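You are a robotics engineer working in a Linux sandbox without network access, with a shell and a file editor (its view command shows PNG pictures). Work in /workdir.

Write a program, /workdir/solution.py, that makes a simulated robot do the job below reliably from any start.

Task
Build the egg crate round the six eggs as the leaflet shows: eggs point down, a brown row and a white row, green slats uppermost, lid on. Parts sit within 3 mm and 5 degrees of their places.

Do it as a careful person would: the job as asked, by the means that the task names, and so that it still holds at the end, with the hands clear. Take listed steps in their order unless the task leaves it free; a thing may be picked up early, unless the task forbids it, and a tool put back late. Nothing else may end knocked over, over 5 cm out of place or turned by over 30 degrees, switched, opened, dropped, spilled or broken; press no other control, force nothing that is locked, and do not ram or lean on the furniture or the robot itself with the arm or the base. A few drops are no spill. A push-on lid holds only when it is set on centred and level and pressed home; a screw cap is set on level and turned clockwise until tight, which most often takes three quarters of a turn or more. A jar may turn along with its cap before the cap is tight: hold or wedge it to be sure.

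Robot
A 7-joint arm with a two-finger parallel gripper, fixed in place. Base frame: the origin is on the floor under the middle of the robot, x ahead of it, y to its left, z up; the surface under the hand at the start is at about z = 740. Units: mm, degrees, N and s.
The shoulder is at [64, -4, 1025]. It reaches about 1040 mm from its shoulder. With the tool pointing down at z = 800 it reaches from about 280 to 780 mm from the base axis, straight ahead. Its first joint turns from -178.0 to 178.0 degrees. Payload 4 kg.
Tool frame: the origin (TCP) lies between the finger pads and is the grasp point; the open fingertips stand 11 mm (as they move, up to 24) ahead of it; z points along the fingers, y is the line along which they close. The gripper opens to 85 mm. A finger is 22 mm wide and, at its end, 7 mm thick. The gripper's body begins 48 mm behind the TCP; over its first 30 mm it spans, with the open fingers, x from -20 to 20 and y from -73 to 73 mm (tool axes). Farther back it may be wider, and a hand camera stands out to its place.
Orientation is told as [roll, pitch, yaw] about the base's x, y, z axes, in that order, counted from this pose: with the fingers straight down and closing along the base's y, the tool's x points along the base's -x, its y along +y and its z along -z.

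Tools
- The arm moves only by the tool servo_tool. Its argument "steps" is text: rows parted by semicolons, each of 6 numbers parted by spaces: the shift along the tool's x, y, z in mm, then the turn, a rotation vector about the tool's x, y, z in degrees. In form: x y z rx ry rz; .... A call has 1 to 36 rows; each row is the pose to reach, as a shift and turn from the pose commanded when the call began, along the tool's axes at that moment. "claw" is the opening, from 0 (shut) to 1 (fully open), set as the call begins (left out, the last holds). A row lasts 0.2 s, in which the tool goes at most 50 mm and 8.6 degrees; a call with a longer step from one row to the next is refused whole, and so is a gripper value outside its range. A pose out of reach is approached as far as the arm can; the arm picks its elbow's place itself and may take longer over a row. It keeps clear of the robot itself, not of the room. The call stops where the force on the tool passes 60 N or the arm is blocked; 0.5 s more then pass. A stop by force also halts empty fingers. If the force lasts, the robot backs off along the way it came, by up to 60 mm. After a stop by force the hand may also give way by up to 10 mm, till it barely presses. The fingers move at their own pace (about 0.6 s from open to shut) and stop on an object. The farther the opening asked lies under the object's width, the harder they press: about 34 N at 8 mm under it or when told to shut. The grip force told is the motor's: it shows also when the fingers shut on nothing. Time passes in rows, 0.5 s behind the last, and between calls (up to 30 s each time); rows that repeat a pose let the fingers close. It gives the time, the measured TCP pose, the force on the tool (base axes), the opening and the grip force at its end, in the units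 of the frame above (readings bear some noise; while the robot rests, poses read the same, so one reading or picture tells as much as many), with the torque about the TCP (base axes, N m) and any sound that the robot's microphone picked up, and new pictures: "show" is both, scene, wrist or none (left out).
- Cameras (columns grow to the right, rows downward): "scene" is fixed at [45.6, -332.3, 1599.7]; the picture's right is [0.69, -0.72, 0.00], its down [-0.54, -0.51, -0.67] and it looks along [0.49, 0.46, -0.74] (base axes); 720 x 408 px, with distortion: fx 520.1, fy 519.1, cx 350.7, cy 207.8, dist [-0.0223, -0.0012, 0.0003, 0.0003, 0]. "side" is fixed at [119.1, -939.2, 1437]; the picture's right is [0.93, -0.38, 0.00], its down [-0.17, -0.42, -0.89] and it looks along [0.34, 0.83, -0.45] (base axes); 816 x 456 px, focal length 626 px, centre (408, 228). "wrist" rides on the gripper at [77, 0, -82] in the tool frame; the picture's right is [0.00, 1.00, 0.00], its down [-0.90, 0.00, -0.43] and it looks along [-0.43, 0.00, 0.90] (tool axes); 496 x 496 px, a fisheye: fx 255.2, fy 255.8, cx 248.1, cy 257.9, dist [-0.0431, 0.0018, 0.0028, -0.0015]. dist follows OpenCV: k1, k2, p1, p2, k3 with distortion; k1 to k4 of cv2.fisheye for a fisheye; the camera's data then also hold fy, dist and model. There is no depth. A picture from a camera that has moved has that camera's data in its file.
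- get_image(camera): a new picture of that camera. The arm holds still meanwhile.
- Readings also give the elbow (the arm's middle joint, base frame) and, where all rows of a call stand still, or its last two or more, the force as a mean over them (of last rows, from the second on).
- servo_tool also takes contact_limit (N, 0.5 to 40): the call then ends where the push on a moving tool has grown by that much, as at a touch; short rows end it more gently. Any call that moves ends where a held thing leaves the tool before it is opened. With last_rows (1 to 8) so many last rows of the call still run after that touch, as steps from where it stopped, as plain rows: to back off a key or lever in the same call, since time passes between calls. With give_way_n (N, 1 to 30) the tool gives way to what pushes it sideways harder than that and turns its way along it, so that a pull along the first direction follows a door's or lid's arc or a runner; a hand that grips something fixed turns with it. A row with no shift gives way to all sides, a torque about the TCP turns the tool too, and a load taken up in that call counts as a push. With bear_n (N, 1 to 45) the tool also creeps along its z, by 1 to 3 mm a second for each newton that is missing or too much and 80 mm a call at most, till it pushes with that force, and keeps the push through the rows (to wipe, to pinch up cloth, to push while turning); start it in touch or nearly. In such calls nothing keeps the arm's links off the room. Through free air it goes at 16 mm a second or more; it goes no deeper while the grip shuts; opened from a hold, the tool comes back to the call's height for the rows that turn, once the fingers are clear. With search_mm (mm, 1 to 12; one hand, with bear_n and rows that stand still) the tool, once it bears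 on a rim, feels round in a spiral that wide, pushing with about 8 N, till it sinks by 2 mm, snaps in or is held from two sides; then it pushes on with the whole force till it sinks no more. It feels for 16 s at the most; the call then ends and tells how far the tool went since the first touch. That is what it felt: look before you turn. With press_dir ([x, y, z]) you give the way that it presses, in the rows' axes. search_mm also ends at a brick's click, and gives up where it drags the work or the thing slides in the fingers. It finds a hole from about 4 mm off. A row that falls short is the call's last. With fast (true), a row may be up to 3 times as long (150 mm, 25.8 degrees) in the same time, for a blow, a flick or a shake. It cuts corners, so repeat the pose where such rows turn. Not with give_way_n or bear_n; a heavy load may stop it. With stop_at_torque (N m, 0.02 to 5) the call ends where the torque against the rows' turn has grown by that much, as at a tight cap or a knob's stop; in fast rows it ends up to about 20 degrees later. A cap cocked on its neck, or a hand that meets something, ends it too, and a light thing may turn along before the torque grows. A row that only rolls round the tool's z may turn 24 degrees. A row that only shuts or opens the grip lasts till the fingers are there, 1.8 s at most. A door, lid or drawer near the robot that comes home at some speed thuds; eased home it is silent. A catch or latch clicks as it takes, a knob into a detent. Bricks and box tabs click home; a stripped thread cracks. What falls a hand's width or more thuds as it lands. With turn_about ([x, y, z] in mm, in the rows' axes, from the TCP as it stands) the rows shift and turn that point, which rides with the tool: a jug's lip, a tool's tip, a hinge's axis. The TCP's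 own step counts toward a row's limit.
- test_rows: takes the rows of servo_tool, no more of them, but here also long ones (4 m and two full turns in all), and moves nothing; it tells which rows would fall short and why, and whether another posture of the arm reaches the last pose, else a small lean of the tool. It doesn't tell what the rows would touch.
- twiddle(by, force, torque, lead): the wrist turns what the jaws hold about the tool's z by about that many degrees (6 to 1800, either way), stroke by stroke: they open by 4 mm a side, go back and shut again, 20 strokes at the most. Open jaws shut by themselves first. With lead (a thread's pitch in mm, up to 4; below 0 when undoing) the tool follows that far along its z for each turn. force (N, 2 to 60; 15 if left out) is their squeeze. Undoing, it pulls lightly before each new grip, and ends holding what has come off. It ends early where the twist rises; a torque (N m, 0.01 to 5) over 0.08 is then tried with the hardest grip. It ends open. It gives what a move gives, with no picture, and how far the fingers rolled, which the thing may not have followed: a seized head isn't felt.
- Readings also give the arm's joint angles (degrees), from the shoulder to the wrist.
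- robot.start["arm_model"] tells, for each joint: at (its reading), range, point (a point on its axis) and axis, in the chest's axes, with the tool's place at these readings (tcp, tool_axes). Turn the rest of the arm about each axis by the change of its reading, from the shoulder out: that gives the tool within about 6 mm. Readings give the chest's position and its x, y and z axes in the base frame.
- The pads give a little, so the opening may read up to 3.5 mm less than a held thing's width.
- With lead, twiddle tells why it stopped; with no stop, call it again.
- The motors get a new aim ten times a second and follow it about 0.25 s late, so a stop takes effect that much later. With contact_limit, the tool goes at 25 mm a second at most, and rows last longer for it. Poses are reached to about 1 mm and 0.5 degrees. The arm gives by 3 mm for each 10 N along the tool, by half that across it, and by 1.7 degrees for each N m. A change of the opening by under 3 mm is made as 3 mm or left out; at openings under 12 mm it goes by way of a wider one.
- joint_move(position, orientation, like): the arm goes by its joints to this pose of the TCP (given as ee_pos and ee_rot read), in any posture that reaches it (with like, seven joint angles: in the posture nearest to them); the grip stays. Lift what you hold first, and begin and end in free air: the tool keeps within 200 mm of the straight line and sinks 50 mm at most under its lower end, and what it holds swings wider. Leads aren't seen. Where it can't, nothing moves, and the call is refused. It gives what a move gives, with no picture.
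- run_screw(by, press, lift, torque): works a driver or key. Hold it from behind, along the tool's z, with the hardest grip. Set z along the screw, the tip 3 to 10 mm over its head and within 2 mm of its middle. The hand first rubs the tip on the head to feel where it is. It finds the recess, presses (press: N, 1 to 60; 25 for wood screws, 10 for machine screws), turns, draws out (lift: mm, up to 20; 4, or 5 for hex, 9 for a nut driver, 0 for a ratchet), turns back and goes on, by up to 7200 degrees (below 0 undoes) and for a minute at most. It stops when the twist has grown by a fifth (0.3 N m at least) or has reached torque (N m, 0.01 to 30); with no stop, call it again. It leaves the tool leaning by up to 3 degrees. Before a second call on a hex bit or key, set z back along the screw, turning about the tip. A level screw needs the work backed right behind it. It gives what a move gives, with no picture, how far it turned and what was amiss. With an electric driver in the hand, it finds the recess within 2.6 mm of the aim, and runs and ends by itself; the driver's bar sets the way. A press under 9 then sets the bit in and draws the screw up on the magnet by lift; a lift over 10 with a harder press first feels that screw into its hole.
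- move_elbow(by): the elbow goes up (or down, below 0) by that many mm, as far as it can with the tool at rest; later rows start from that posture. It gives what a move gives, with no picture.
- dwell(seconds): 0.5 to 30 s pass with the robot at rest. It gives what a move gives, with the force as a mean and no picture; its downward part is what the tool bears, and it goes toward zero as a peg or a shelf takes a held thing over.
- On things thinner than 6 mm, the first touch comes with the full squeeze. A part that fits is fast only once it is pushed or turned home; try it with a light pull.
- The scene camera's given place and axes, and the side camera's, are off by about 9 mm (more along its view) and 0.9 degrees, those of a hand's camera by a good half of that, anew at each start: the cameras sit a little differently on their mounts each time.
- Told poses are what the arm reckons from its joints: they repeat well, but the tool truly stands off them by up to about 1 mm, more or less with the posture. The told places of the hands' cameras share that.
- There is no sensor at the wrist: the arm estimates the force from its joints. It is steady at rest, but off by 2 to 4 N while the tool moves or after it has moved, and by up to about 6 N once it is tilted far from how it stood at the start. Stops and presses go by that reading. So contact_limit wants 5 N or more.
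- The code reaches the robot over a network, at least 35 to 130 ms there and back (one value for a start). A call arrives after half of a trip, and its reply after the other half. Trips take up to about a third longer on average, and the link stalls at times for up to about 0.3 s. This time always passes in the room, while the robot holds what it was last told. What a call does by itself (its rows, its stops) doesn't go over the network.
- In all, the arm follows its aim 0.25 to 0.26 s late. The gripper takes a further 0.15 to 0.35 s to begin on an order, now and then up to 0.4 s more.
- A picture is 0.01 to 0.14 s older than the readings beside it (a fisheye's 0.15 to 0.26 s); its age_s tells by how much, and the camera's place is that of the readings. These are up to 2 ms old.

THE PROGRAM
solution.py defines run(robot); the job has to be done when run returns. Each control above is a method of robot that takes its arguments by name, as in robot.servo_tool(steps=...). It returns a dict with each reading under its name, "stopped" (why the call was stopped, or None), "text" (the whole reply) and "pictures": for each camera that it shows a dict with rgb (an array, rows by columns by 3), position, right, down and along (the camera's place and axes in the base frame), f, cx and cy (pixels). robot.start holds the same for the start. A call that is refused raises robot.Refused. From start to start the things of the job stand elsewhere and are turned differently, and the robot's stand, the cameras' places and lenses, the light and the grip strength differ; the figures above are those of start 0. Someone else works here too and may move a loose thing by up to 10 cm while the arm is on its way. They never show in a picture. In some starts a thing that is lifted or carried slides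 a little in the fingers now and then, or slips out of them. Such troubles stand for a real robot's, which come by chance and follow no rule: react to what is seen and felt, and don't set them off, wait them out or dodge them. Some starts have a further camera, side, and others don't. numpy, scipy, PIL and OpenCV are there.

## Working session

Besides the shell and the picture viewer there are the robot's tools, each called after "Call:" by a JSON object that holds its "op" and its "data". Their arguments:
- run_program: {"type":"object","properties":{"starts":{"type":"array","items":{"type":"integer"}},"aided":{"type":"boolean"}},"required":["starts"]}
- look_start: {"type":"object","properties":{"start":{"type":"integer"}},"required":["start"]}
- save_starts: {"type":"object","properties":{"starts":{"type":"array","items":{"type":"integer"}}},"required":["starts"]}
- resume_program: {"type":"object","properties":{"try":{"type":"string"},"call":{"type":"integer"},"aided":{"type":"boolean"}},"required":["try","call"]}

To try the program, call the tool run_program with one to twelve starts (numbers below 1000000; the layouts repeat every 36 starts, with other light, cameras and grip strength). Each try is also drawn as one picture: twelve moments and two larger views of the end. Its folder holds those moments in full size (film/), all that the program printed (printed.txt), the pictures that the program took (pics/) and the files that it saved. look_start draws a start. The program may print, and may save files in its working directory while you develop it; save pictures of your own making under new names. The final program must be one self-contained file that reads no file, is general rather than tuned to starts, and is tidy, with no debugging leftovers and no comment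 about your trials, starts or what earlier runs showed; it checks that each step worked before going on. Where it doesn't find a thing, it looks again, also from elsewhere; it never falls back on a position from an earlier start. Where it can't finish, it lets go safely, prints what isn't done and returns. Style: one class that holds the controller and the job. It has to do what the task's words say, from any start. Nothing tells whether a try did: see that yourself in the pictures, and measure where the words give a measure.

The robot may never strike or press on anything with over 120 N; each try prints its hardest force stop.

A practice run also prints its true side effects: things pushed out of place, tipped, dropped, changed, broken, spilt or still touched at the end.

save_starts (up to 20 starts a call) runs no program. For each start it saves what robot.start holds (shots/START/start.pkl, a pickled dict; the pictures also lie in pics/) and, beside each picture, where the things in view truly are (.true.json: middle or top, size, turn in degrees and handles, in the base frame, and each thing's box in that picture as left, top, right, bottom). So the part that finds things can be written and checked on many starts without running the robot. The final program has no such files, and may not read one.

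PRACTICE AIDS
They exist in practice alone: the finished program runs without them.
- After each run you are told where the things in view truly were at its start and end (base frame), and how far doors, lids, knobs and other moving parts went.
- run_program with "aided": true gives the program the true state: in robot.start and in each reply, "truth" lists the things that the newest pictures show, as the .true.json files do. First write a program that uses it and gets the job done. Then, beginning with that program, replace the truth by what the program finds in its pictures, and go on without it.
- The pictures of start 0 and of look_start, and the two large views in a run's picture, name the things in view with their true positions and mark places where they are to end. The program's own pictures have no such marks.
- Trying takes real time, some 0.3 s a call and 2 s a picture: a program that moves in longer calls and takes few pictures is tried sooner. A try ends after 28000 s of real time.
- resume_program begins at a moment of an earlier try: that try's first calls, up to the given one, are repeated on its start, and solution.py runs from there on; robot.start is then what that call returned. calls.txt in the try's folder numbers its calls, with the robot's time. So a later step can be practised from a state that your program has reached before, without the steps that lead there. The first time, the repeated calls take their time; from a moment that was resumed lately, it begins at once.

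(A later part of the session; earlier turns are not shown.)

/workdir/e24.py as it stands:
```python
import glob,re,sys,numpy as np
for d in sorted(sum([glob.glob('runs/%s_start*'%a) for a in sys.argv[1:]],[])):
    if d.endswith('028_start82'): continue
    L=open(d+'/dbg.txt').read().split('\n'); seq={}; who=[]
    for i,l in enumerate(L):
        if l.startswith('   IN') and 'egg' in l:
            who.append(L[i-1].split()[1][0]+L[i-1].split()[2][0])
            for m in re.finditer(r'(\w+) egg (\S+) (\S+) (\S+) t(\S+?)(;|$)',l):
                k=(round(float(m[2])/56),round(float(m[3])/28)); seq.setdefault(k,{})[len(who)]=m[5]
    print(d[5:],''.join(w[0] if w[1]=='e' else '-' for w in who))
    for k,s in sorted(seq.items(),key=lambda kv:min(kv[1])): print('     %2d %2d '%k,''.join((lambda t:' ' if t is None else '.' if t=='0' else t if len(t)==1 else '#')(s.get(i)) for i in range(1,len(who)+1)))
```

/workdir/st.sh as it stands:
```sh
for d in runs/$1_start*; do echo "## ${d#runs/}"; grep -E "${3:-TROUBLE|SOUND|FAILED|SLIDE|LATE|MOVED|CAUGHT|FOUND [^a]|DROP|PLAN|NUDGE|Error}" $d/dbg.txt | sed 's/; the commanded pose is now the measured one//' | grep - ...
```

Call:
{"op": "run_program", "data": {"starts": [110,113,114,115,116,118], "aided": true}}

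```text
start 110: the program ran to its end; ended at 923 s after 469 calls; force stops 0; side effects: none; picture: runs/037_start110/film.png
truly, at the start (base frame, mm): egg crate frame middle [652.0, 232.0, 786.0], turned -98.0 degrees; long slat middle [519.0, 455.0, 763.0], turned -85.0 degrees; short slat middle [540.0, 45.0, 763.0], turned -90.0 degrees; long slat middle [563.0, 459.0, 763.0], turned -85.0 degrees; short slat middle [584.0, 45.0, 763.0], turned -90.0 degrees; long slat middle [606.0, 463.0, 763.0], turned -85.0 degrees; short slat middle [628.0, 45.0, 763.0], turned -90.0 degrees; long slat middle [650.0, 467.0, 763.0], turned -85.0 degrees; short slat middle [672.0, 45.0, 763.0], turned -90.0 degrees; long divider middle [694.0, 471.0, 762.0], turned -85.0 degrees; cross divider middle [716.0, 45.0, 762.0], turned -90.0 degrees; cross divider middle [760.0, 45.0, 762.0], turned -90.0 degrees; brown egg middle [675.0, -69.0, 776.0], turned -108.0 degrees; brown egg middle [748.0, -92.0, 776.0], turned -108.0 degrees; brown egg middle [820.0, -115.0, 776.0], turned -108.0 degrees; white egg middle [652.0, -141.0, 776.0], turned -108.0 degrees
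truly, at the end (base frame, mm): egg crate frame middle [654.0, 241.0, 786.0], turned -98.0 degrees; long slat middle [713.0, 232.0, 773.0], turned -98.0 degrees; short slat middle [665.0, 328.0, 773.0], turned 172.0 degrees; long slat middle [594.0, 249.0, 773.0], turned -98.0 degrees; short slat middle [642.0, 153.0, 773.0], turned 172.0 degrees; long slat middle [713.0, 233.0, 803.0], turned -98.0 degrees; short slat middle [665.0, 328.0, 803.0], turned 173.0 degrees; long slat middle [594.0, 249.0, 803.0], turned -98.0 degrees; short slat middle [642.0, 153.0, 803.0], turned 172.0 degrees; long divider middle [654.0, 240.0, 760.0], turned -98.0 degrees; cross divider middle [657.0, 268.0, 760.0], turned 173.0 degrees; cross divider middle [650.0, 213.0, 760.0], turned 173.0 degrees; brown egg middle [626.0, 244.0, 775.0], turned -143.0 degrees; brown egg middle [633.0, 300.0, 775.0], turned 37.0 degrees; brown egg middle [618.0, 189.0, 775.0], turned 127.0 degrees; white egg middle [689.0, 292.0, 775.0], turned -53.0 degrees
The long divider: it has slipped out of the fingers.
The short green slat: it has slipped out of the fingers.
The crate is built and its lid is on.

start 113: the program ran to its end; ended at 851 s after 433 calls; force stops 0; side effects: none; picture: runs/037_start113/film.png
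truly, at the start (base frame, mm): egg crate frame middle [606.0, 230.0, 786.0], turned -97.0 degrees; long slat middle [490.0, 474.0, 763.0], turned -89.0 degrees; short slat middle [540.0, 45.0, 763.0], turned -90.0 degrees; long slat middle [534.0, 475.0, 763.0], turned -89.0 degrees; short slat middle [584.0, 45.0, 763.0], turned -90.0 degrees; long slat middle [578.0, 476.0, 763.0], turned -89.0 degrees; short slat middle [628.0, 45.0, 763.0], turned -90.0 degrees; long slat middle [622.0, 477.0, 763.0], turned -89.0 degrees; short slat middle [672.0, 45.0, 763.0], turned -90.0 degrees; long divider middle [666.0, 478.0, 762.0], turned -89.0 degrees; cross divider middle [716.0, 45.0, 762.0], turned -90.0 degrees; cross divider middle [760.0, 45.0, 762.0], turned -90.0 degrees; brown egg middle [452.0, -68.0, 776.0], turned -105.0 degrees; brown egg middle [525.0, -87.0, 776.0], turned -105.0 degrees; brown egg middle [598.0, -107.0, 776.0], turned -105.0 degrees; white egg middle [432.0, -141.0, 776.0], turned -105.0 degrees
truly, at the end (base frame, mm): egg crate frame middle [607.0, 232.0, 786.0], turned -99.0 degrees; long slat middle [666.0, 223.0, 773.0], turned -99.0 degrees; short slat middle [621.0, 320.0, 773.0], turned 171.0 degrees; long slat middle [548.0, 242.0, 773.0], turned -99.0 degrees; short slat middle [593.0, 145.0, 773.0], turned 171.0 degrees; long slat middle [666.0, 223.0, 803.0], turned -99.0 degrees; short slat middle [621.0, 319.0, 803.0], turned 171.0 degrees; long slat middle [547.0, 242.0, 803.0], turned -99.0 degrees; short slat middle [593.0, 146.0, 803.0], turned 171.0 degrees; long divider middle [607.0, 232.0, 760.0], turned -99.0 degrees; cross divider middle [611.0, 260.0, 760.0], turned 171.0 degrees; cross divider middle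 [602.0, 205.0, 760.0], turned 171.0 degrees; brown egg middle [588.0, 292.0, 775.0], turned 36.0 degrees; brown egg middle [579.0, 237.0, 775.0], turned -144.0 degrees; brown egg middle [570.0, 182.0, 775.0], turned 126.0 degrees; white egg middle [643.0, 283.0, 775.0], turned -54.0 degrees
The long green slat: it has slipped out of the fingers.
The crate is built and its lid is on.

start 114: the program ran to its end; ended at 859 s after 423 calls; force stops 0; side effects: none; picture: runs/037_start114/film.png
truly, at the start (base frame, mm): egg crate frame middle [665.0, 231.0, 786.0], turned -99.0 degrees; long slat middle [434.0, 455.0, 763.0], turned -85.0 degrees; short slat middle [500.0, 22.0, 763.0], turned -86.0 degrees; long slat middle [478.0, 459.0, 763.0], turned -85.0 degrees; short slat middle [544.0, 26.0, 763.0], turned -86.0 degrees; long slat middle [521.0, 463.0, 763.0], turned -85.0 degrees; short slat middle [588.0, 29.0, 763.0], turned -86.0 degrees; long slat middle [565.0, 466.0, 763.0], turned -85.0 degrees; short slat middle [632.0, 32.0, 763.0], turned -86.0 degrees; long divider middle [609.0, 470.0, 762.0], turned -85.0 degrees; cross divider middle [676.0, 36.0, 762.0], turned -86.0 degrees; cross divider middle [720.0, 39.0, 762.0], turned -86.0 degrees; brown egg middle [555.0, -137.0, 776.0], turned -81.0 degrees; brown egg middle [630.0, -125.0, 776.0], turned -81.0 degrees; brown egg middle [705.0, -112.0, 776.0], turned -81.0 degrees; white egg middle [567.0, -212.0, 776.0], turned -81.0 degrees
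truly, at the end (base frame, mm): egg crate frame middle [670.0, 233.0, 786.0], turned -102.0 degrees; long slat middle [729.0, 220.0, 773.0], turned -102.0 degrees; short slat middle [689.0, 319.0, 773.0], turned 168.0 degrees; long slat middle [611.0, 245.0, 773.0], turned -102.0 degrees; short slat middle [651.0, 147.0, 773.0], turned 168.0 degrees; long slat middle [729.0, 220.0, 803.0], turned -102.0 degrees; short slat middle [689.0, 319.0, 803.0], turned 168.0 degrees; long slat middle [612.0, 245.0, 803.0], turned -102.0 degrees; short slat middle [652.0, 147.0, 803.0], turned 167.0 degrees; long divider middle [670.0, 232.0, 760.0], turned -102.0 degrees; cross divider middle [676.0, 260.0, 760.0], turned 168.0 degrees; cross divider middle [664.0, 205.0, 760.0], turned 168.0 degrees; brown egg middle [643.0, 239.0, 775.0], turned -117.0 degrees; brown egg middle [631.0, 184.0, 775.0], turned 153.0 degrees; brown egg middle [655.0, 293.0, 775.0], turned 63.0 degrees; white egg middle [709.0, 281.0, 775.0], turned -27.0 degrees
The crate is built and its lid is on.

start 115: the program ran to its end; ended at 929 s after 491 calls; force stops 0; side effects: none; picture: runs/037_start115/film.png
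truly, at the start (base frame, mm): egg crate frame middle [651.0, 241.0, 786.0], turned -101.0 degrees; long slat middle [535.0, 463.0, 763.0], turned -86.0 degrees; short slat middle [540.0, 45.0, 763.0], turned -90.0 degrees; long slat middle [579.0, 466.0, 763.0], turned -86.0 degrees; short slat middle [584.0, 45.0, 763.0], turned -90.0 degrees; long slat middle [623.0, 469.0, 763.0], turned -86.0 degrees; short slat middle [628.0, 45.0, 763.0], turned -90.0 degrees; long slat middle [667.0, 472.0, 763.0], turned -86.0 degrees; short slat middle [672.0, 45.0, 763.0], turned -90.0 degrees; long divider middle [710.0, 475.0, 762.0], turned -86.0 degrees; cross divider middle [716.0, 45.0, 762.0], turned -90.0 degrees; cross divider middle [760.0, 45.0, 762.0], turned -90.0 degrees; brown egg middle [535.0, -68.0, 776.0], turned -88.0 degrees; brown egg middle [611.0, -66.0, 776.0], turned -88.0 degrees; brown egg middle [687.0, -63.0, 776.0], turned -88.0 degrees; white egg middle [538.0, -144.0, 776.0], turned -88.0 degrees
truly, at the end (base frame, mm): egg crate frame middle [652.0, 246.0, 786.0], turned -103.0 degrees; long slat middle [711.0, 233.0, 773.0], turned -103.0 degrees; short slat middle [671.0, 332.0, 773.0], turned 167.0 degrees; long slat middle [594.0, 259.0, 773.0], turned -103.0 degrees; short slat middle [633.0, 160.0, 773.0], turned 167.0 degrees; long slat middle [710.0, 233.0, 803.0], turned -103.0 degrees; short slat middle [672.0, 332.0, 803.0], turned 167.0 degrees; long slat middle [594.0, 259.0, 803.0], turned -103.0 degrees; short slat middle [633.0, 160.0, 803.0], turned 167.0 degrees; long divider middle [653.0, 246.0, 760.0], turned -103.0 degrees; cross divider middle [659.0, 273.0, 760.0], turned 167.0 degrees; cross divider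 middle [647.0, 218.0, 760.0], turned 167.0 degrees; brown egg middle [625.0, 252.0, 775.0], turned -148.0 degrees; brown egg middle [637.0, 307.0, 775.0], turned 32.0 degrees; brown egg middle [613.0, 198.0, 775.0], turned 122.0 degrees; white egg middle [692.0, 294.0, 775.0], turned -28.0 degrees
The crate is built and its lid is on.

start 116: the program ran to its end; ended at 914 s after 479 calls; force stops 0; side effects: none; picture: runs/037_start116/film.png
truly, at the start (base frame, mm): egg crate frame middle [616.0, 228.0, 786.0], turned -83.0 degrees; long slat middle [527.0, 468.0, 763.0], turned -92.0 degrees; short slat middle [465.0, 18.0, 763.0], turned -89.0 degrees; long slat middle [571.0, 466.0, 763.0], turned -92.0 degrees; short slat middle [509.0, 18.0, 763.0], turned -89.0 degrees; long slat middle [615.0, 464.0, 763.0], turned -92.0 degrees; short slat middle [553.0, 19.0, 763.0], turned -89.0 degrees; long slat middle [659.0, 462.0, 763.0], turned -92.0 degrees; short slat middle [597.0, 20.0, 763.0], turned -89.0 degrees; long divider middle [703.0, 460.0, 762.0], turned -92.0 degrees; cross divider middle [641.0, 20.0, 762.0], turned -89.0 degrees; cross divider middle [685.0, 21.0, 762.0], turned -89.0 degrees; brown egg middle [670.0, -110.0, 776.0], turned -88.0 degrees; brown egg middle [746.0, -107.0, 776.0], turned -88.0 degrees; brown egg middle [822.0, -104.0, 776.0], turned -88.0 degrees; white egg middle [673.0, -186.0, 776.0], turned -88.0 degrees
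truly, at the end (base frame, mm): egg crate frame middle [616.0, 232.0, 786.0], turned -83.0 degrees; long slat middle [676.0, 240.0, 773.0], turned -82.0 degrees; short slat middle [605.0, 319.0, 773.0], turned -173.0 degrees; long slat middle [557.0, 224.0, 773.0], turned -83.0 degrees; short slat middle [628.0, 145.0, 773.0], turned -173.0 degrees; long slat middle [676.0, 240.0, 803.0], turned -82.0 degrees; short slat middle [605.0, 320.0, 803.0], turned -173.0 degrees; long slat middle [557.0, 224.0, 803.0], turned -82.0 degrees; short slat middle [628.0, 145.0, 803.0], turned -173.0 degrees; long divider middle [617.0, 232.0, 760.0], turned -83.0 degrees; cross divider middle [613.0, 260.0, 760.0], turned -173.0 degrees; cross divider middle [620.0, 204.0, 760.0], turned -173.0 degrees; brown egg middle [581.0, 284.0, 775.0], turned 52.0 degrees; brown egg middle [589.0, 229.0, 775.0], turned -128.0 degrees; brown egg middle [596.0, 173.0, 775.0], turned 142.0 degrees; white egg middle [651.0, 180.0, 775.0], turned -98.0 degrees
The lid: it has slipped out of the fingers.
The crate is built and its lid is on.

start 118: the program ran to its end; ended at 876 s after 456 calls; force stops 0; side effects: none; picture: runs/037_start118/film.png
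truly, at the start (base frame, mm): egg crate frame middle [616.0, 247.0, 786.0], turned -81.0 degrees; long slat middle [506.0, 466.0, 763.0], turned -88.0 degrees; short slat middle [478.0, 28.0, 763.0], turned -98.0 degrees; long slat middle [550.0, 467.0, 763.0], turned -88.0 degrees; short slat middle [522.0, 22.0, 763.0], turned -98.0 degrees; long slat middle [594.0, 469.0, 763.0], turned -88.0 degrees; short slat middle [566.0, 16.0, 763.0], turned -98.0 degrees; long slat middle [638.0, 470.0, 763.0], turned -88.0 degrees; short slat middle [609.0, 10.0, 763.0], turned -98.0 degrees; long divider middle [682.0, 472.0, 762.0], turned -88.0 degrees; cross divider middle [653.0, 4.0, 762.0], turned -98.0 degrees; cross divider middle [696.0, -1.0, 762.0], turned -98.0 degrees; brown egg middle [585.0, -111.0, 776.0], turned -96.0 degrees; brown egg middle [661.0, -119.0, 776.0], turned -96.0 degrees; brown egg middle [736.0, -127.0, 776.0], turned -96.0 degrees; white egg middle [577.0, -186.0, 776.0], turned -96.0 degrees
truly, at the end (base frame, mm): egg crate frame middle [618.0, 251.0, 786.0], turned -80.0 degrees; long slat middle [677.0, 261.0, 773.0], turned -80.0 degrees; short slat middle [602.0, 338.0, 773.0], turned -170.0 degrees; long slat middle [558.0, 241.0, 773.0], turned -80.0 degrees; short slat middle [633.0, 165.0, 773.0], turned -170.0 degrees; long slat middle [677.0, 261.0, 803.0], turned -80.0 degrees; short slat middle [602.0, 338.0, 803.0], turned -170.0 degrees; long slat middle [558.0, 242.0, 803.0], turned -80.0 degrees; short slat middle [633.0, 165.0, 803.0], turned -170.0 degrees; long divider middle [617.0, 252.0, 760.0], turned -80.0 degrees; cross divider middle [613.0, 279.0, 760.0], turned -170.0 degrees; cross divider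 middle [622.0, 223.0, 760.0], turned -170.0 degrees; brown egg middle [581.0, 302.0, 775.0], turned 55.0 degrees; brown egg middle [590.0, 247.0, 775.0], turned -125.0 degrees; brown egg middle [600.0, 191.0, 775.0], turned 145.0 degrees; white egg middle [636.0, 311.0, 775.0], turned -35.0 degrees
The long plain slat: it has slipped out of the fingers.
The crate is built and its lid is on.
```

```bash
cd /workdir; sh st.sh 037 150; python3 e24.py 037
```

```text
## 037_start110
TROUBLE long divider it has slipped out of the fingers 105.6 [692.4, 460.4, 831.7]
FOUND long divider drop1 0.81/568 [695. 471. 762.] tilt 0 pitch -0 | err [0.9 0.8 0.2] tilt 0 t 126.0
TROUBLE short green slat it has slipped out of the fingers 724.0 [629.2, 38.5, 830.8]
FOUND short green slat drop2 0.86/527 [629.  45. 763.] tilt 0 pitch 0 | err [0.5 2.6 0.2] tilt 0 t 744.1
SLIDE lid (np.float64(-100.0), 10) [706.39 703.46 739.18] -165.61 30.0
MOVED lid 15.43 [612.39 708.48 739.12] 882.5
## 037_start113
TROUBLE long green slat it has slipped out of the fingers 573.9 [580.3, 470.1, 829.8]
FOUND long green slat drop1 0.83/764 [581. 473. 761.] tilt 1 pitch -0 | err [ 0.8 -1.9 -2.1] tilt 0 t 594.0
## 037_start114
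SLIDE lid (np.float64(-80.0), 10) [632.91 697.02 738.09] 176.47 25.0
## 037_start115
SLIDE lid (np.float64(-80.0), 10) [633.53 699.22 738.16] 177.95 25.0
## 037_start116
TROUBLE lid it has slipped out of the fingers 843.2 [561.6, 665.3, 824.3]
FOUND lid drop1 0.75/861 [574. 668. 754.] tilt 0 pitch -0 | err [573.7 668.5 754.3] tilt None t 860.7
## 037_start118
TROUBLE long plain slat it has slipped out of the fingers 413.0 [551.7, 460.5, 830.3]
FOUND long plain slat drop1 0.92/721 [551. 466. 763.] tilt 0 pitch -0 | err [ 0.2  0.3 -0.1] tilt 0 t 430.6
037_start110 bbbbwwwbbbwww--------bbbwww-
     -1 -1  ............................
      0 -1   6..........................
      1 -1     .........................
     -1  1      1.......................
037_start113 bbbwwwbbbwww--------bbbwww-
     -1 -1  ...........................
      0 -1   ..........................
      1 -1    .........................
     -1  1     ........................
037_start114 bbbwwwbbbwww--------bbbwww-
     -1 -1  ...........................
      0 -1   ..........................
      1 -1    .........................
     -1  1     111111111...............
037_start115 bbbwwwwwwwwwbbbwwwwww--------bbbwww-
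     -1 -1  11..................................
      0 -1   ...................................
      1 -1    1111111111111111111...............
     -1  1     1113333333333....................
037_start116 bbbwwwwwwwwbbbbwww--------bbbwww-
     -1 -1  111111111111.....................
      0 -1   ................................
      1 -1    ...............................
      1  1            .......................
037_start118 bbbwwwbbbwww--------bbbwwwwbbbwww-
     -1 -1  ..................................
      0 -1   .................................
      1 -1    ................................
     -1  1     .........5899########..........
```

Call:
{"op": "run_program", "data": {"starts": [121,122,123,124,125,127,128,129,130,131], "aided": true}}

```text
start 121: the program ran to its end; ended at 849 s after 426 calls; force stops 0; side effects: none; picture: runs/038_start121/film.png
truly, at the start (base frame, mm): egg crate frame middle [619.0, 241.0, 786.0], turned -89.0 degrees; long slat middle [536.0, 472.0, 763.0], turned -87.0 degrees; short slat middle [545.0, 59.0, 763.0], turned -90.0 degrees; long slat middle [580.0, 474.0, 763.0], turned -87.0 degrees; short slat middle [589.0, 59.0, 763.0], turned -90.0 degrees; long slat middle [624.0, 476.0, 763.0], turned -87.0 degrees; short slat middle [633.0, 59.0, 763.0], turned -90.0 degrees; long slat middle [668.0, 479.0, 763.0], turned -87.0 degrees; short slat middle [677.0, 60.0, 763.0], turned -90.0 degrees; long divider middle [712.0, 481.0, 762.0], turned -87.0 degrees; cross divider middle [721.0, 60.0, 762.0], turned -90.0 degrees; cross divider middle [765.0, 60.0, 762.0], turned -90.0 degrees; brown egg middle [625.0, -85.0, 776.0], turned -110.0 degrees; brown egg middle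 [697.0, -111.0, 776.0], turned -110.0 degrees; brown egg middle [768.0, -136.0, 776.0], turned -110.0 degrees; white egg middle [599.0, -156.0, 776.0], turned -110.0 degrees
truly, at the end (base frame, mm): egg crate frame middle [622.0, 246.0, 786.0], turned -90.0 degrees; long slat middle [683.0, 245.0, 773.0], turned -90.0 degrees; short slat middle [622.0, 333.0, 773.0], turned 180.0 degrees; long slat middle [562.0, 246.0, 773.0], turned -90.0 degrees; short slat middle [622.0, 157.0, 773.0], turned 180.0 degrees; long slat middle [682.0, 246.0, 803.0], turned -90.0 degrees; short slat middle [623.0, 333.0, 803.0], turned 180.0 degrees; long slat middle [562.0, 246.0, 803.0], turned -90.0 degrees; short slat middle [622.0, 158.0, 803.0], turned 180.0 degrees; long divider middle [622.0, 245.0, 760.0], turned -90.0 degrees; cross divider middle [622.0, 273.0, 760.0], turned 180.0 degrees; cross divider middle [622.0, 217.0, 760.0], turned 180.0 degrees; brown egg middle [594.0, 302.0, 775.0], turned 45.0 degrees; brown egg middle [594.0, 246.0, 775.0], turned -135.0 degrees; brown egg middle [594.0, 190.0, 775.0], turned 135.0 degrees; white egg middle [650.0, 301.0, 775.0], turned -45.0 degrees
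The crate is built and its lid is on.

start 122: the program ran to its end; ended at 998 s after 511 calls; force stops 0; side effects: none; picture: runs/038_start122/film.png
truly, at the start (base frame, mm): egg crate frame middle [605.0, 233.0, 786.0], turned -89.0 degrees; long slat middle [534.0, 480.0, 763.0], turned -99.0 degrees; short slat middle [526.0, 45.0, 763.0], turned -90.0 degrees; long slat middle [577.0, 474.0, 763.0], turned -99.0 degrees; short slat middle [570.0, 45.0, 763.0], turned -90.0 degrees; long slat middle [621.0, 467.0, 763.0], turned -99.0 degrees; short slat middle [614.0, 44.0, 763.0], turned -90.0 degrees; long slat middle [664.0, 461.0, 763.0], turned -99.0 degrees; short slat middle [658.0, 44.0, 763.0], turned -90.0 degrees; long divider middle [708.0, 454.0, 762.0], turned -99.0 degrees; cross divider middle [702.0, 44.0, 762.0], turned -90.0 degrees; cross divider middle [746.0, 44.0, 762.0], turned -90.0 degrees; brown egg middle [588.0, -86.0, 776.0], turned -127.0 degrees; brown egg middle [649.0, -132.0, 776.0], turned -127.0 degrees; brown egg middle [709.0, -177.0, 776.0], turned -127.0 degrees; white egg middle [542.0, -147.0, 776.0], turned -127.0 degrees
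truly, at the end (base frame, mm): egg crate frame middle [608.0, 238.0, 786.0], turned -88.0 degrees; long slat middle [668.0, 240.0, 773.0], turned -88.0 degrees; short slat middle [605.0, 326.0, 773.0], turned -178.0 degrees; long slat middle [548.0, 237.0, 773.0], turned -88.0 degrees; short slat middle [611.0, 150.0, 773.0], turned -178.0 degrees; long slat middle [669.0, 241.0, 803.0], turned -88.0 degrees; short slat middle [606.0, 326.0, 803.0], turned -178.0 degrees; long slat middle [548.0, 236.0, 803.0], turned -88.0 degrees; short slat middle [612.0, 150.0, 803.0], turned -178.0 degrees; long divider middle [609.0, 238.0, 760.0], turned -88.0 degrees; cross divider middle [607.0, 266.0, 760.0], turned -178.0 degrees; cross divider middle [610.0, 210.0, 760.0], turned -178.0 degrees; brown egg middle [578.0, 293.0, 775.0], turned 17.0 degrees; brown egg middle [582.0, 181.0, 775.0], turned 107.0 degrees; brown egg middle [580.0, 237.0, 775.0], turned -133.0 degrees; white egg middle [634.0, 295.0, 775.0], turned -73.0 degrees
The brown egg: it has slipped out of the fingers.
The crate is built and its lid is on.

start 123: the program ran to its end; ended at 1252 s after 615 calls; force stops 0; side effects: none; picture: runs/038_start123/film.png
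truly, at the start (base frame, mm): egg crate frame middle [658.0, 252.0, 786.0], turned -100.0 degrees; long slat middle [521.0, 468.0, 763.0], turned -85.0 degrees; short slat middle [529.0, 44.0, 763.0], turned -85.0 degrees; long slat middle [565.0, 472.0, 763.0], turned -85.0 degrees; short slat middle [573.0, 48.0, 763.0], turned -85.0 degrees; long slat middle [608.0, 476.0, 763.0], turned -85.0 degrees; short slat middle [617.0, 51.0, 763.0], turned -85.0 degrees; long slat middle [652.0, 480.0, 763.0], turned -85.0 degrees; short slat middle [660.0, 55.0, 763.0], turned -85.0 degrees; long divider middle [696.0, 484.0, 762.0], turned -85.0 degrees; cross divider middle [704.0, 58.0, 762.0], turned -85.0 degrees; cross divider middle [748.0, 62.0, 762.0], turned -85.0 degrees; brown egg middle [632.0, -101.0, 776.0], turned -78.0 degrees; brown egg middle [706.0, -86.0, 776.0], turned -78.0 degrees; brown egg middle [780.0, -71.0, 776.0], turned -78.0 degrees; white egg middle [647.0, -176.0, 776.0], turned -78.0 degrees
truly, at the end (base frame, mm): egg crate frame middle [662.0, 260.0, 786.0], turned -100.0 degrees; long slat middle [721.0, 249.0, 773.0], turned -100.0 degrees; short slat middle [677.0, 346.0, 773.0], turned 170.0 degrees; long slat middle [602.0, 270.0, 773.0], turned -100.0 degrees; short slat middle [646.0, 173.0, 773.0], turned 170.0 degrees; long slat middle [721.0, 250.0, 803.0], turned -100.0 degrees; short slat middle [677.0, 346.0, 803.0], turned 170.0 degrees; long slat middle [603.0, 270.0, 803.0], turned -100.0 degrees; short slat middle [646.0, 173.0, 803.0], turned 170.0 degrees; long divider middle [662.0, 259.0, 760.0], turned -100.0 degrees; cross divider middle [666.0, 287.0, 760.0], turned 170.0 degrees; cross divider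 middle [657.0, 232.0, 760.0], turned 170.0 degrees; brown egg middle [634.0, 264.0, 775.0], turned -115.0 degrees; brown egg middle [624.0, 209.0, 775.0], turned 155.0 degrees; brown egg middle [644.0, 320.0, 775.0], turned 65.0 degrees; white egg middle [699.0, 310.0, 775.0], turned -25.0 degrees
The cross divider: it has slipped out of the fingers.
The white egg: it has slipped out of the fingers.
The long green slat: it has slipped out of the fingers.
Trying again, since it has slipped out of the fingers.
The crate is built and its lid is on.

start 124: the program ran to its end; ended at 825 s after 428 calls; force stops 0; side effects: none; picture: runs/038_start124/film.png
truly, at the start (base frame, mm): egg crate frame middle [672.0, 224.0, 786.0], turned -87.0 degrees; long slat middle [568.0, 450.0, 763.0], turned -86.0 degrees; short slat middle [514.0, 19.0, 763.0], turned -85.0 degrees; long slat middle [612.0, 453.0, 763.0], turned -86.0 degrees; short slat middle [558.0, 23.0, 763.0], turned -85.0 degrees; long slat middle [656.0, 457.0, 763.0], turned -86.0 degrees; short slat middle [602.0, 27.0, 763.0], turned -85.0 degrees; long slat middle [700.0, 460.0, 763.0], turned -86.0 degrees; short slat middle [646.0, 31.0, 763.0], turned -85.0 degrees; long divider middle [744.0, 463.0, 762.0], turned -86.0 degrees; cross divider middle [689.0, 34.0, 762.0], turned -85.0 degrees; cross divider middle [733.0, 38.0, 762.0], turned -85.0 degrees; brown egg middle [467.0, -136.0, 776.0], turned -78.0 degrees; brown egg middle [542.0, -120.0, 776.0], turned -78.0 degrees; brown egg middle [616.0, -105.0, 776.0], turned -78.0 degrees; white egg middle [482.0, -210.0, 776.0], turned -78.0 degrees
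truly, at the end (base frame, mm): egg crate frame middle [673.0, 228.0, 786.0], turned -87.0 degrees; long slat middle [733.0, 231.0, 773.0], turned -87.0 degrees; short slat middle [669.0, 316.0, 773.0], turned -177.0 degrees; long slat middle [613.0, 226.0, 773.0], turned -87.0 degrees; short slat middle [677.0, 140.0, 773.0], turned -177.0 degrees; long slat middle [733.0, 231.0, 803.0], turned -87.0 degrees; short slat middle [669.0, 316.0, 803.0], turned -177.0 degrees; long slat middle [613.0, 226.0, 803.0], turned -87.0 degrees; short slat middle [677.0, 141.0, 803.0], turned -177.0 degrees; long divider middle [673.0, 228.0, 760.0], turned -87.0 degrees; cross divider middle [671.0, 256.0, 760.0], turned -177.0 degrees; cross divider middle [674.0, 200.0, 760.0], turned -177.0 degrees; brown egg middle [642.0, 283.0, 775.0], turned 78.0 degrees; brown egg middle [645.0, 227.0, 775.0], turned -102.0 degrees; brown egg middle [648.0, 171.0, 775.0], turned 168.0 degrees; white egg middle [701.0, 230.0, 775.0], turned -102.0 degrees
The crate is built and its lid is on.

start 125: the program ran to its end; ended at 859 s after 439 calls; force stops 0; side effects: none; picture: runs/038_start125/film.png
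truly, at the start (base frame, mm): egg crate frame middle [622.0, 238.0, 786.0], turned -75.0 degrees; long slat middle [604.0, 462.0, 763.0], turned -87.0 degrees; short slat middle [540.0, 45.0, 763.0], turned -90.0 degrees; long slat middle [648.0, 465.0, 763.0], turned -87.0 degrees; short slat middle [584.0, 45.0, 763.0], turned -90.0 degrees; long slat middle [692.0, 467.0, 763.0], turned -87.0 degrees; short slat middle [628.0, 45.0, 763.0], turned -90.0 degrees; long slat middle [736.0, 469.0, 763.0], turned -87.0 degrees; short slat middle [672.0, 45.0, 763.0], turned -90.0 degrees; long divider middle [780.0, 471.0, 762.0], turned -87.0 degrees; cross divider middle [716.0, 45.0, 762.0], turned -90.0 degrees; cross divider middle [760.0, 45.0, 762.0], turned -90.0 degrees; brown egg middle [479.0, -69.0, 776.0], turned -109.0 degrees; brown egg middle [551.0, -94.0, 776.0], turned -109.0 degrees; brown egg middle [623.0, -119.0, 776.0], turned -109.0 degrees; white egg middle [455.0, -141.0, 776.0], turned -109.0 degrees
truly, at the end (base frame, mm): egg crate frame middle [624.0, 243.0, 786.0], turned -74.0 degrees; long slat middle [682.0, 260.0, 773.0], turned -74.0 degrees; short slat middle [600.0, 328.0, 773.0], turned -164.0 degrees; long slat middle [566.0, 227.0, 773.0], turned -74.0 degrees; short slat middle [648.0, 158.0, 773.0], turned -164.0 degrees; long slat middle [681.0, 259.0, 803.0], turned -74.0 degrees; short slat middle [600.0, 328.0, 803.0], turned -164.0 degrees; long slat middle [566.0, 227.0, 803.0], turned -74.0 degrees; short slat middle [647.0, 158.0, 803.0], turned -164.0 degrees; long divider middle [624.0, 243.0, 760.0], turned -74.0 degrees; cross divider middle [616.0, 270.0, 760.0], turned -164.0 degrees; cross divider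 middle [631.0, 216.0, 760.0], turned -164.0 degrees; brown egg middle [582.0, 289.0, 775.0], turned 61.0 degrees; brown egg middle [597.0, 235.0, 775.0], turned -119.0 degrees; brown egg middle [612.0, 181.0, 775.0], turned 151.0 degrees; white egg middle [651.0, 250.0, 775.0], turned -119.0 degrees
The crate is built and its lid is on.

start 127: the program ran to its end; ended at 872 s after 467 calls; force stops 0; side effects: none; picture: runs/038_start127/film.png
truly, at the start (base frame, mm): egg crate frame middle [684.0, 232.0, 786.0], turned -85.0 degrees; long slat middle [541.0, 464.0, 763.0], turned -93.0 degrees; short slat middle [522.0, 44.0, 763.0], turned -90.0 degrees; long slat middle [585.0, 462.0, 763.0], turned -93.0 degrees; short slat middle [566.0, 44.0, 763.0], turned -90.0 degrees; long slat middle [629.0, 460.0, 763.0], turned -93.0 degrees; short slat middle [610.0, 44.0, 763.0], turned -90.0 degrees; long slat middle [673.0, 458.0, 763.0], turned -93.0 degrees; short slat middle [654.0, 43.0, 763.0], turned -90.0 degrees; long divider middle [717.0, 455.0, 762.0], turned -93.0 degrees; cross divider middle [698.0, 43.0, 762.0], turned -90.0 degrees; cross divider middle [742.0, 43.0, 762.0], turned -90.0 degrees; brown egg middle [619.0, -84.0, 776.0], turned -119.0 degrees; brown egg middle [686.0, -121.0, 776.0], turned -119.0 degrees; brown egg middle [752.0, -158.0, 776.0], turned -119.0 degrees; white egg middle [582.0, -151.0, 776.0], turned -119.0 degrees
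truly, at the end (base frame, mm): egg crate frame middle [673.0, 233.0, 786.0], turned -87.0 degrees; long slat middle [734.0, 236.0, 773.0], turned -87.0 degrees; short slat middle [669.0, 321.0, 773.0], turned -177.0 degrees; long slat middle [614.0, 230.0, 773.0], turned -87.0 degrees; short slat middle [678.0, 145.0, 773.0], turned -177.0 degrees; long slat middle [734.0, 236.0, 803.0], turned -87.0 degrees; short slat middle [668.0, 321.0, 803.0], turned -177.0 degrees; long slat middle [614.0, 229.0, 803.0], turned -87.0 degrees; short slat middle [678.0, 145.0, 803.0], turned -177.0 degrees; long divider middle [674.0, 233.0, 760.0], turned -87.0 degrees; cross divider middle [672.0, 261.0, 760.0], turned -177.0 degrees; cross divider middle [675.0, 205.0, 760.0], turned -177.0 degrees; brown egg middle [646.0, 232.0, 775.0], turned -162.0 degrees; brown egg middle [642.0, 287.0, 775.0], turned 18.0 degrees; brown egg middle [649.0, 176.0, 775.0], turned 108.0 degrees; white egg middle [698.0, 290.0, 775.0], turned -42.0 degrees
The crate is built and its lid is on.

start 128: the program ran to its end; ended at 966 s after 480 calls; force stops 0; side effects: none; picture: runs/038_start128/film.png
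truly, at the start (base frame, mm): egg crate frame middle [634.0, 238.0, 786.0], turned -102.0 degrees; long slat middle [569.0, 460.0, 763.0], turned -89.0 degrees; short slat middle [540.0, 45.0, 763.0], turned -90.0 degrees; long slat middle [613.0, 460.0, 763.0], turned -89.0 degrees; short slat middle [584.0, 45.0, 763.0], turned -90.0 degrees; long slat middle [657.0, 461.0, 763.0], turned -89.0 degrees; short slat middle [628.0, 45.0, 763.0], turned -90.0 degrees; long slat middle [701.0, 462.0, 763.0], turned -89.0 degrees; short slat middle [672.0, 45.0, 763.0], turned -90.0 degrees; long divider middle [745.0, 462.0, 762.0], turned -89.0 degrees; cross divider middle [716.0, 45.0, 762.0], turned -90.0 degrees; cross divider middle [760.0, 45.0, 762.0], turned -90.0 degrees; brown egg middle [540.0, -76.0, 776.0], turned -109.0 degrees; brown egg middle [611.0, -101.0, 776.0], turned -109.0 degrees; brown egg middle [683.0, -127.0, 776.0], turned -109.0 degrees; white egg middle [514.0, -148.0, 776.0], turned -109.0 degrees
truly, at the end (base frame, mm): egg crate frame middle [635.0, 244.0, 786.0], turned -104.0 degrees; long slat middle [694.0, 230.0, 773.0], turned -104.0 degrees; short slat middle [657.0, 330.0, 773.0], turned 166.0 degrees; long slat middle [577.0, 259.0, 773.0], turned -104.0 degrees; short slat middle [614.0, 159.0, 773.0], turned 166.0 degrees; long slat middle [694.0, 230.0, 803.0], turned -104.0 degrees; short slat middle [657.0, 329.0, 803.0], turned 166.0 degrees; long slat middle [577.0, 259.0, 803.0], turned -104.0 degrees; short slat middle [614.0, 159.0, 803.0], turned 165.0 degrees; long divider middle [635.0, 244.0, 760.0], turned -104.0 degrees; cross divider middle [642.0, 271.0, 760.0], turned 166.0 degrees; cross divider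 middle [629.0, 217.0, 760.0], turned 165.0 degrees; brown egg middle [622.0, 305.0, 775.0], turned 31.0 degrees; brown egg middle [608.0, 251.0, 775.0], turned -149.0 degrees; brown egg middle [594.0, 197.0, 775.0], turned 121.0 degrees; white egg middle [676.0, 292.0, 775.0], turned -59.0 degrees
The long divider: it has slipped out of the fingers.
The long divider: it is not where it stood.
The crate is built and its lid is on.

start 129: the program ran to its end; ended at 868 s after 446 calls; force stops 0; side effects: none; picture: runs/038_start129/film.png
truly, at the start (base frame, mm): egg crate frame middle [679.0, 241.0, 786.0], turned -78.0 degrees; long slat middle [487.0, 478.0, 763.0], turned -94.0 degrees; short slat middle [547.0, 41.0, 763.0], turned -87.0 degrees; long slat middle [531.0, 475.0, 763.0], turned -94.0 degrees; short slat middle [591.0, 43.0, 763.0], turned -87.0 degrees; long slat middle [575.0, 472.0, 763.0], turned -94.0 degrees; short slat middle [635.0, 45.0, 763.0], turned -87.0 degrees; long slat middle [619.0, 469.0, 763.0], turned -94.0 degrees; short slat middle [679.0, 47.0, 763.0], turned -87.0 degrees; long divider middle [663.0, 466.0, 762.0], turned -94.0 degrees; cross divider middle [723.0, 49.0, 762.0], turned -87.0 degrees; cross divider middle [767.0, 51.0, 762.0], turned -87.0 degrees; brown egg middle [561.0, -67.0, 776.0], turned -96.0 degrees; brown egg middle [636.0, -76.0, 776.0], turned -96.0 degrees; brown egg middle [712.0, -84.0, 776.0], turned -96.0 degrees; white egg middle [552.0, -143.0, 776.0], turned -96.0 degrees
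truly, at the end (base frame, mm): egg crate frame middle [658.0, 240.0, 786.0], turned -78.0 degrees; long slat middle [717.0, 251.0, 773.0], turned -78.0 degrees; short slat middle [640.0, 326.0, 773.0], turned -168.0 degrees; long slat middle [599.0, 228.0, 773.0], turned -78.0 degrees; short slat middle [676.0, 153.0, 773.0], turned -169.0 degrees; long slat middle [717.0, 252.0, 803.0], turned -78.0 degrees; short slat middle [640.0, 326.0, 803.0], turned -168.0 degrees; long slat middle [599.0, 228.0, 803.0], turned -78.0 degrees; short slat middle [676.0, 153.0, 803.0], turned -169.0 degrees; long divider middle [658.0, 239.0, 760.0], turned -78.0 degrees; cross divider middle [652.0, 267.0, 760.0], turned -169.0 degrees; cross divider middle [663.0, 212.0, 760.0], turned -168.0 degrees; brown egg middle [619.0, 289.0, 775.0], turned 57.0 degrees; brown egg middle [630.0, 234.0, 775.0], turned -123.0 degrees; brown egg middle [642.0, 179.0, 775.0], turned 147.0 degrees; white egg middle [674.0, 300.0, 775.0], turned -33.0 degrees
The cross divider: it has slipped out of the fingers.
The crate is built and its lid is on.

start 130: the program ran to its end; ended at 988 s after 489 calls; force stops 0; side effects: none; picture: runs/038_start130/film.png
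truly, at the start (base frame, mm): egg crate frame middle [686.0, 249.0, 786.0], turned -80.0 degrees; long slat middle [564.0, 466.0, 763.0], turned -86.0 degrees; short slat middle [469.0, 35.0, 763.0], turned -93.0 degrees; long slat middle [607.0, 469.0, 763.0], turned -86.0 degrees; short slat middle [513.0, 32.0, 763.0], turned -93.0 degrees; long slat middle [651.0, 472.0, 763.0], turned -86.0 degrees; short slat middle [557.0, 30.0, 763.0], turned -93.0 degrees; long slat middle [695.0, 475.0, 763.0], turned -86.0 degrees; short slat middle [601.0, 27.0, 763.0], turned -93.0 degrees; long divider middle [739.0, 478.0, 762.0], turned -86.0 degrees; cross divider middle [645.0, 25.0, 762.0], turned -93.0 degrees; cross divider middle [689.0, 23.0, 762.0], turned -93.0 degrees; brown egg middle [537.0, -136.0, 776.0], turned -84.0 degrees; brown egg middle [613.0, -128.0, 776.0], turned -84.0 degrees; brown egg middle [689.0, -119.0, 776.0], turned -84.0 degrees; white egg middle [546.0, -211.0, 776.0], turned -84.0 degrees
truly, at the end (base frame, mm): egg crate frame middle [657.0, 244.0, 786.0], turned -79.0 degrees; long slat middle [716.0, 256.0, 773.0], turned -79.0 degrees; short slat middle [640.0, 331.0, 773.0], turned -169.0 degrees; long slat middle [598.0, 233.0, 773.0], turned -79.0 degrees; short slat middle [674.0, 158.0, 773.0], turned -169.0 degrees; long slat middle [716.0, 256.0, 803.0], turned -79.0 degrees; short slat middle [640.0, 331.0, 803.0], turned -169.0 degrees; long slat middle [598.0, 233.0, 803.0], turned -79.0 degrees; short slat middle [674.0, 158.0, 803.0], turned -169.0 degrees; long divider middle [657.0, 244.0, 760.0], turned -79.0 degrees; cross divider middle [651.0, 272.0, 760.0], turned -169.0 degrees; cross divider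 middle [663.0, 217.0, 760.0], turned -169.0 degrees; brown egg middle [640.0, 184.0, 775.0], turned 176.0 degrees; brown egg middle [630.0, 239.0, 775.0], turned -94.0 degrees; brown egg middle [619.0, 294.0, 775.0], turned 86.0 degrees; white egg middle [674.0, 305.0, 775.0], turned -4.0 degrees
The crate is built and its lid is on.

start 131: the program ran to its end; ended at 870 s after 451 calls; force stops 0; side effects: none; picture: runs/038_start131/film.png
truly, at the start (base frame, mm): egg crate frame middle [615.0, 228.0, 786.0], turned -95.0 degrees; long slat middle [543.0, 477.0, 763.0], turned -88.0 degrees; short slat middle [535.0, 42.0, 763.0], turned -89.0 degrees; long slat middle [587.0, 478.0, 763.0], turned -88.0 degrees; short slat middle [579.0, 43.0, 763.0], turned -89.0 degrees; long slat middle [631.0, 479.0, 763.0], turned -88.0 degrees; short slat middle [623.0, 44.0, 763.0], turned -89.0 degrees; long slat middle [675.0, 481.0, 763.0], turned -88.0 degrees; short slat middle [667.0, 45.0, 763.0], turned -89.0 degrees; long divider middle [719.0, 482.0, 762.0], turned -88.0 degrees; cross divider middle [711.0, 46.0, 762.0], turned -89.0 degrees; cross divider middle [755.0, 46.0, 762.0], turned -89.0 degrees; brown egg middle [541.0, -176.0, 776.0], turned -54.0 degrees; brown egg middle [603.0, -131.0, 776.0], turned -54.0 degrees; brown egg middle [664.0, -86.0, 776.0], turned -54.0 degrees; white egg middle [586.0, -237.0, 776.0], turned -54.0 degrees
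truly, at the end (base frame, mm): egg crate frame middle [617.0, 233.0, 786.0], turned -95.0 degrees; long slat middle [677.0, 228.0, 773.0], turned -95.0 degrees; short slat middle [625.0, 321.0, 773.0], turned 175.0 degrees; long slat middle [557.0, 238.0, 773.0], turned -95.0 degrees; short slat middle [609.0, 145.0, 773.0], turned 175.0 degrees; long slat middle [677.0, 228.0, 803.0], turned -95.0 degrees; short slat middle [625.0, 320.0, 803.0], turned 175.0 degrees; long slat middle [557.0, 238.0, 803.0], turned -95.0 degrees; short slat middle [609.0, 145.0, 803.0], turned 175.0 degrees; long divider middle [617.0, 232.0, 760.0], turned -95.0 degrees; cross divider middle [619.0, 261.0, 760.0], turned 175.0 degrees; cross divider middle [614.0, 205.0, 760.0], turned 175.0 degrees; brown egg middle [594.0, 291.0, 775.0], turned 100.0 degrees; brown egg middle [584.0, 179.0, 775.0], turned -170.0 degrees; brown egg middle [589.0, 235.0, 775.0], turned -110.0 degrees; white egg middle [650.0, 286.0, 775.0], turned 10.0 degrees
The crate is built and its lid is on.
```

```bash
cd /workdir; sh st.sh 038 150; python3 e24.py 038; cat e24.py
```

```text
## 038_start121
SLIDE lid (np.float64(-290.0), 10) [710.56 702.73 738.1 ] 163.15 35.0
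MOVED lid 8.96 [423.76 711.11 737.63] 805.6
## 038_start122
TROUBLE brown egg it has slipped out of the fingers 229.7 [709.9, -178.4, 861.2]
FOUND brown egg drop1 0.95/140 [ 709. -176.  776.] tilt 17 pitch -16 | err [-0.2 -0.7  1.2] tilt 17 t 250.7
SLIDE lid (np.float64(-310.0), 10) [716.09 705.2  738.09] 162.89 35.0
## 038_start123
TROUBLE cross divider it has slipped out of the fingers 156.7 [751.6, 34.2, 831.1]
FOUND cross divider drop1 0.82/329 [750.  63. 760.] tilt 0 pitch 0 | err [ 0.6  2.5 -1.8] tilt 0 t 176.7
TROUBLE white egg it has slipped out of the fingers 340.6 [722.1, -159.5, 843.6]
FOUND white egg drop2 0.99/157 [ 721. -156.  777.] tilt 23 pitch 7 | err [  99.7 -359.1    1.2] tilt 2 t 360.0
TROUBLE long green slat it has slipped out of the fingers 688.0 [610.5, 471.4, 830.8]
FOUND long green slat drop3 0.86/929 [602. 478. 762.] tilt 86 pitch -0 | err [ 0.1  1.4 -0.6] tilt 90 t 706.4
PLAN edges w 22/40 (yaw -91 tilt 30 cam 0.5 strain 0.53) -> (yaw -60 tilt 30 cam 0.5 strain 0.66) [347. 532. 749.] up [0. 1. 0.] t 742.8
FOUND long green slat drop4 0.92/940 [360. 540. 743.] tilt 90 pitch 0 | err [ 0.2  1.  -0.2] tilt 90 t 788.5
PLAN edges w 22/40 (yaw -60 tilt 30 cam 0.5 strain 0.67) -> (yaw -60 tilt 60 cam -0.9 strain 0.91) [347. 292. 822.] up [1. 0. 0.] t 825.3
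TROUBLE again it has slipped out of the fingers
FOUND long green slat drop5 0.93/940 [362. 541. 743.] tilt 90 pitch 0 | err [-0.3  1.6 -0.2] tilt 90 t 859.3
PLAN edges w 22/40 (yaw -62 tilt 30 cam 0.5 strain 0.68) -> (yaw -60 tilt 60 cam -0.9 strain 0.91) [347. 292. 822.] up [1. 0. 0.] t 896.1
PLAN faces w 6/24 (yaw -150 tilt 45 cam -0.7 strain 0.93) -> (yaw -60 tilt 45 cam 0.7 strain 0.89) [360. 460. 740.] up [0. 0. 1.] t 938.1
FOUND long green slat drop6 0.92/800 [360. 460. 754.] tilt 1 pitch -0 | err [-0.   0.8 -0.8] tilt 180 t 986.2
SLIDE lid (np.float64(-80.0), 10) [604.59 714.73 738.79] 178.89 25.0
## 038_start124
## 038_start125
SLIDE long rack [-37.95  -1.97]
## 038_start127
SLIDE frame [-13.06  -2.85]
SLIDE lid (np.float64(-170.0), 10) [622.52 679.59 737.87] 159.51 20.0
MOVED lid 8.07 [455.78 687.56 737.5 ] 829.6
## 038_start128
TROUBLE long divider it has slipped out of the fingers 100.7 [746.7, 396.8, 828.4]
FOUND long divider drop1 0.76/539 [746. 460. 760.] tilt 179 pitch -0 | err [ 0.2 -0.9 -2.4] tilt 0 t 121.0
NUDGE [-14.    -0.21   0.  ] tilt 30.0
MOVED long rack 15.87 [554.55 459.05 739.8 ] 183.7
FOUND long divider drop2 0.83/556 [730. 459. 758.] tilt 4 pitch 0 | err [-0.4 -2.  -3.7] tilt 6 t 190.8
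TROUBLE long divider it is not where it stood 206.6 [725.8, 451.7, 826.9]
FOUND long divider drop3 0.79/557 [730. 459. 758.] tilt 6 pitch -0 | err [ 0.2 -1.7 -3.6] tilt 6 t 226.6
## 038_start129
SLIDE frame [-21.93  -5.3 ]
TROUBLE cross divider it has slipped out of the fingers 171.1 [769.0, 23.4, 833.1]
FOUND cross divider drop1 0.73/337 [766.  51. 762.] tilt 0 pitch 0 | err [-0.1 -1.3  0.2] tilt 0 t 191.5
SLIDE lid (np.float64(-160.0), 10) [664.09 683.91 737.5 ] 166.08 25.0
## 038_start130
SLIDE frame [-27.85  -6.95]
## 038_start131
SLIDE lid (np.float64(-60.0), 10) [635.25 691.91 738.61] -179.28 20.0
038_start121 bbbwwwwbbbwww--------bbbwww-
     -1 -1  ............................
      0 -1   ...........................
      1 -1    1.........................
     -1  1     .........................
038_start122 bbbbbbwwwwwwwbbbwww--------bbbwwwwbbbwww-
     -1 -1  .........................................
      0 -1      .....................................
      1 -1       ....................................
     -1  1        12432..............................
038_start123 bbbwwwwwwwbbbbwww--------bbbwww-
     -1 -1  ................................
      0 -1   ...............................
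      1 -1    12222444444...................
     -1  1     .............................
038_start124 bbbwwwbbbwww--------bbbwww-
     -1 -1  ...........................
      0 -1   ..........................
      1 -1    .........................
      0  1      .......................
038_start125 bbbwwwbbbwww--------bbbwww-
     -1 -1  ...........................
      0 -1   ..........................
      1 -1    .........................
      0  1      .......................
038_start127 bbbbbbwwwwbbbwwww--------bbbwww-
     -1 -1  231.............................
      0 -1     111..........................
      1 -1      2...........................
     -1  1        ..11111111152.............
038_start128 bbbbwwwbbbwww--------bbbwww-
     -1 -1  ............................
      0 -1   ...........................
      1 -1    3.........................
     -1  1      ........................
038_start129 bbbwwwbbbwww--------bbbwww-
     -1 -1  ...........................
      0 -1   ..........................
      1 -1    .........................
     -1  1     ........................
038_start130 bbbwwwbbbbwww--------bbbbwwwbbbwwwwbbbwww-
     -1 -1  .............888888777....................
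      0 -1   1222444..................................
      1 -1    ........................................
     -1  1     .......................................
038_start131 bbbbbbwwwbbbbwww--------bbbwww-
     -1 -1  2..............................
      0 -1    121256666....................
      1 -1       ..........................
     -1  1        1........................
import glob,re,sys,numpy as np
for d in sorted(sum([glob.glob('runs/%s_start*'%a) for a in sys.argv[1:]],[])):
    if d.endswith('028_start82'): continue
    L=open(d+'/dbg.txt').read().split('\n'); seq={}; who=[]
    for i,l in enumerate(L):
        if l.startswith('   IN') and 'egg' in l:
            who.append(L[i-1].split()[1][0]+L[i-1].split()[2][0])
            for m in re.finditer(r'(\w+) egg (\S+) (\S+) (\S+) t(\S+?)(;|$)',l):
                k=(round(float(m[2])/56),round(float(m[3])/28)); seq.setdefault(k,{})[len(who)]=m[5]
    print(d[5:],''.join(w[0] if w[1]=='e' else '-' for w in who))
    for k,s in sorted(seq.items(),key=lambda kv:min(kv[1])): print('     %2d %2d '%k,''.join((lambda t:' ' if t is None else '.' if t=='0' else t if len(t)==1 else '#')(s.get(i)) for i in range(1,len(who)+1)))
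```

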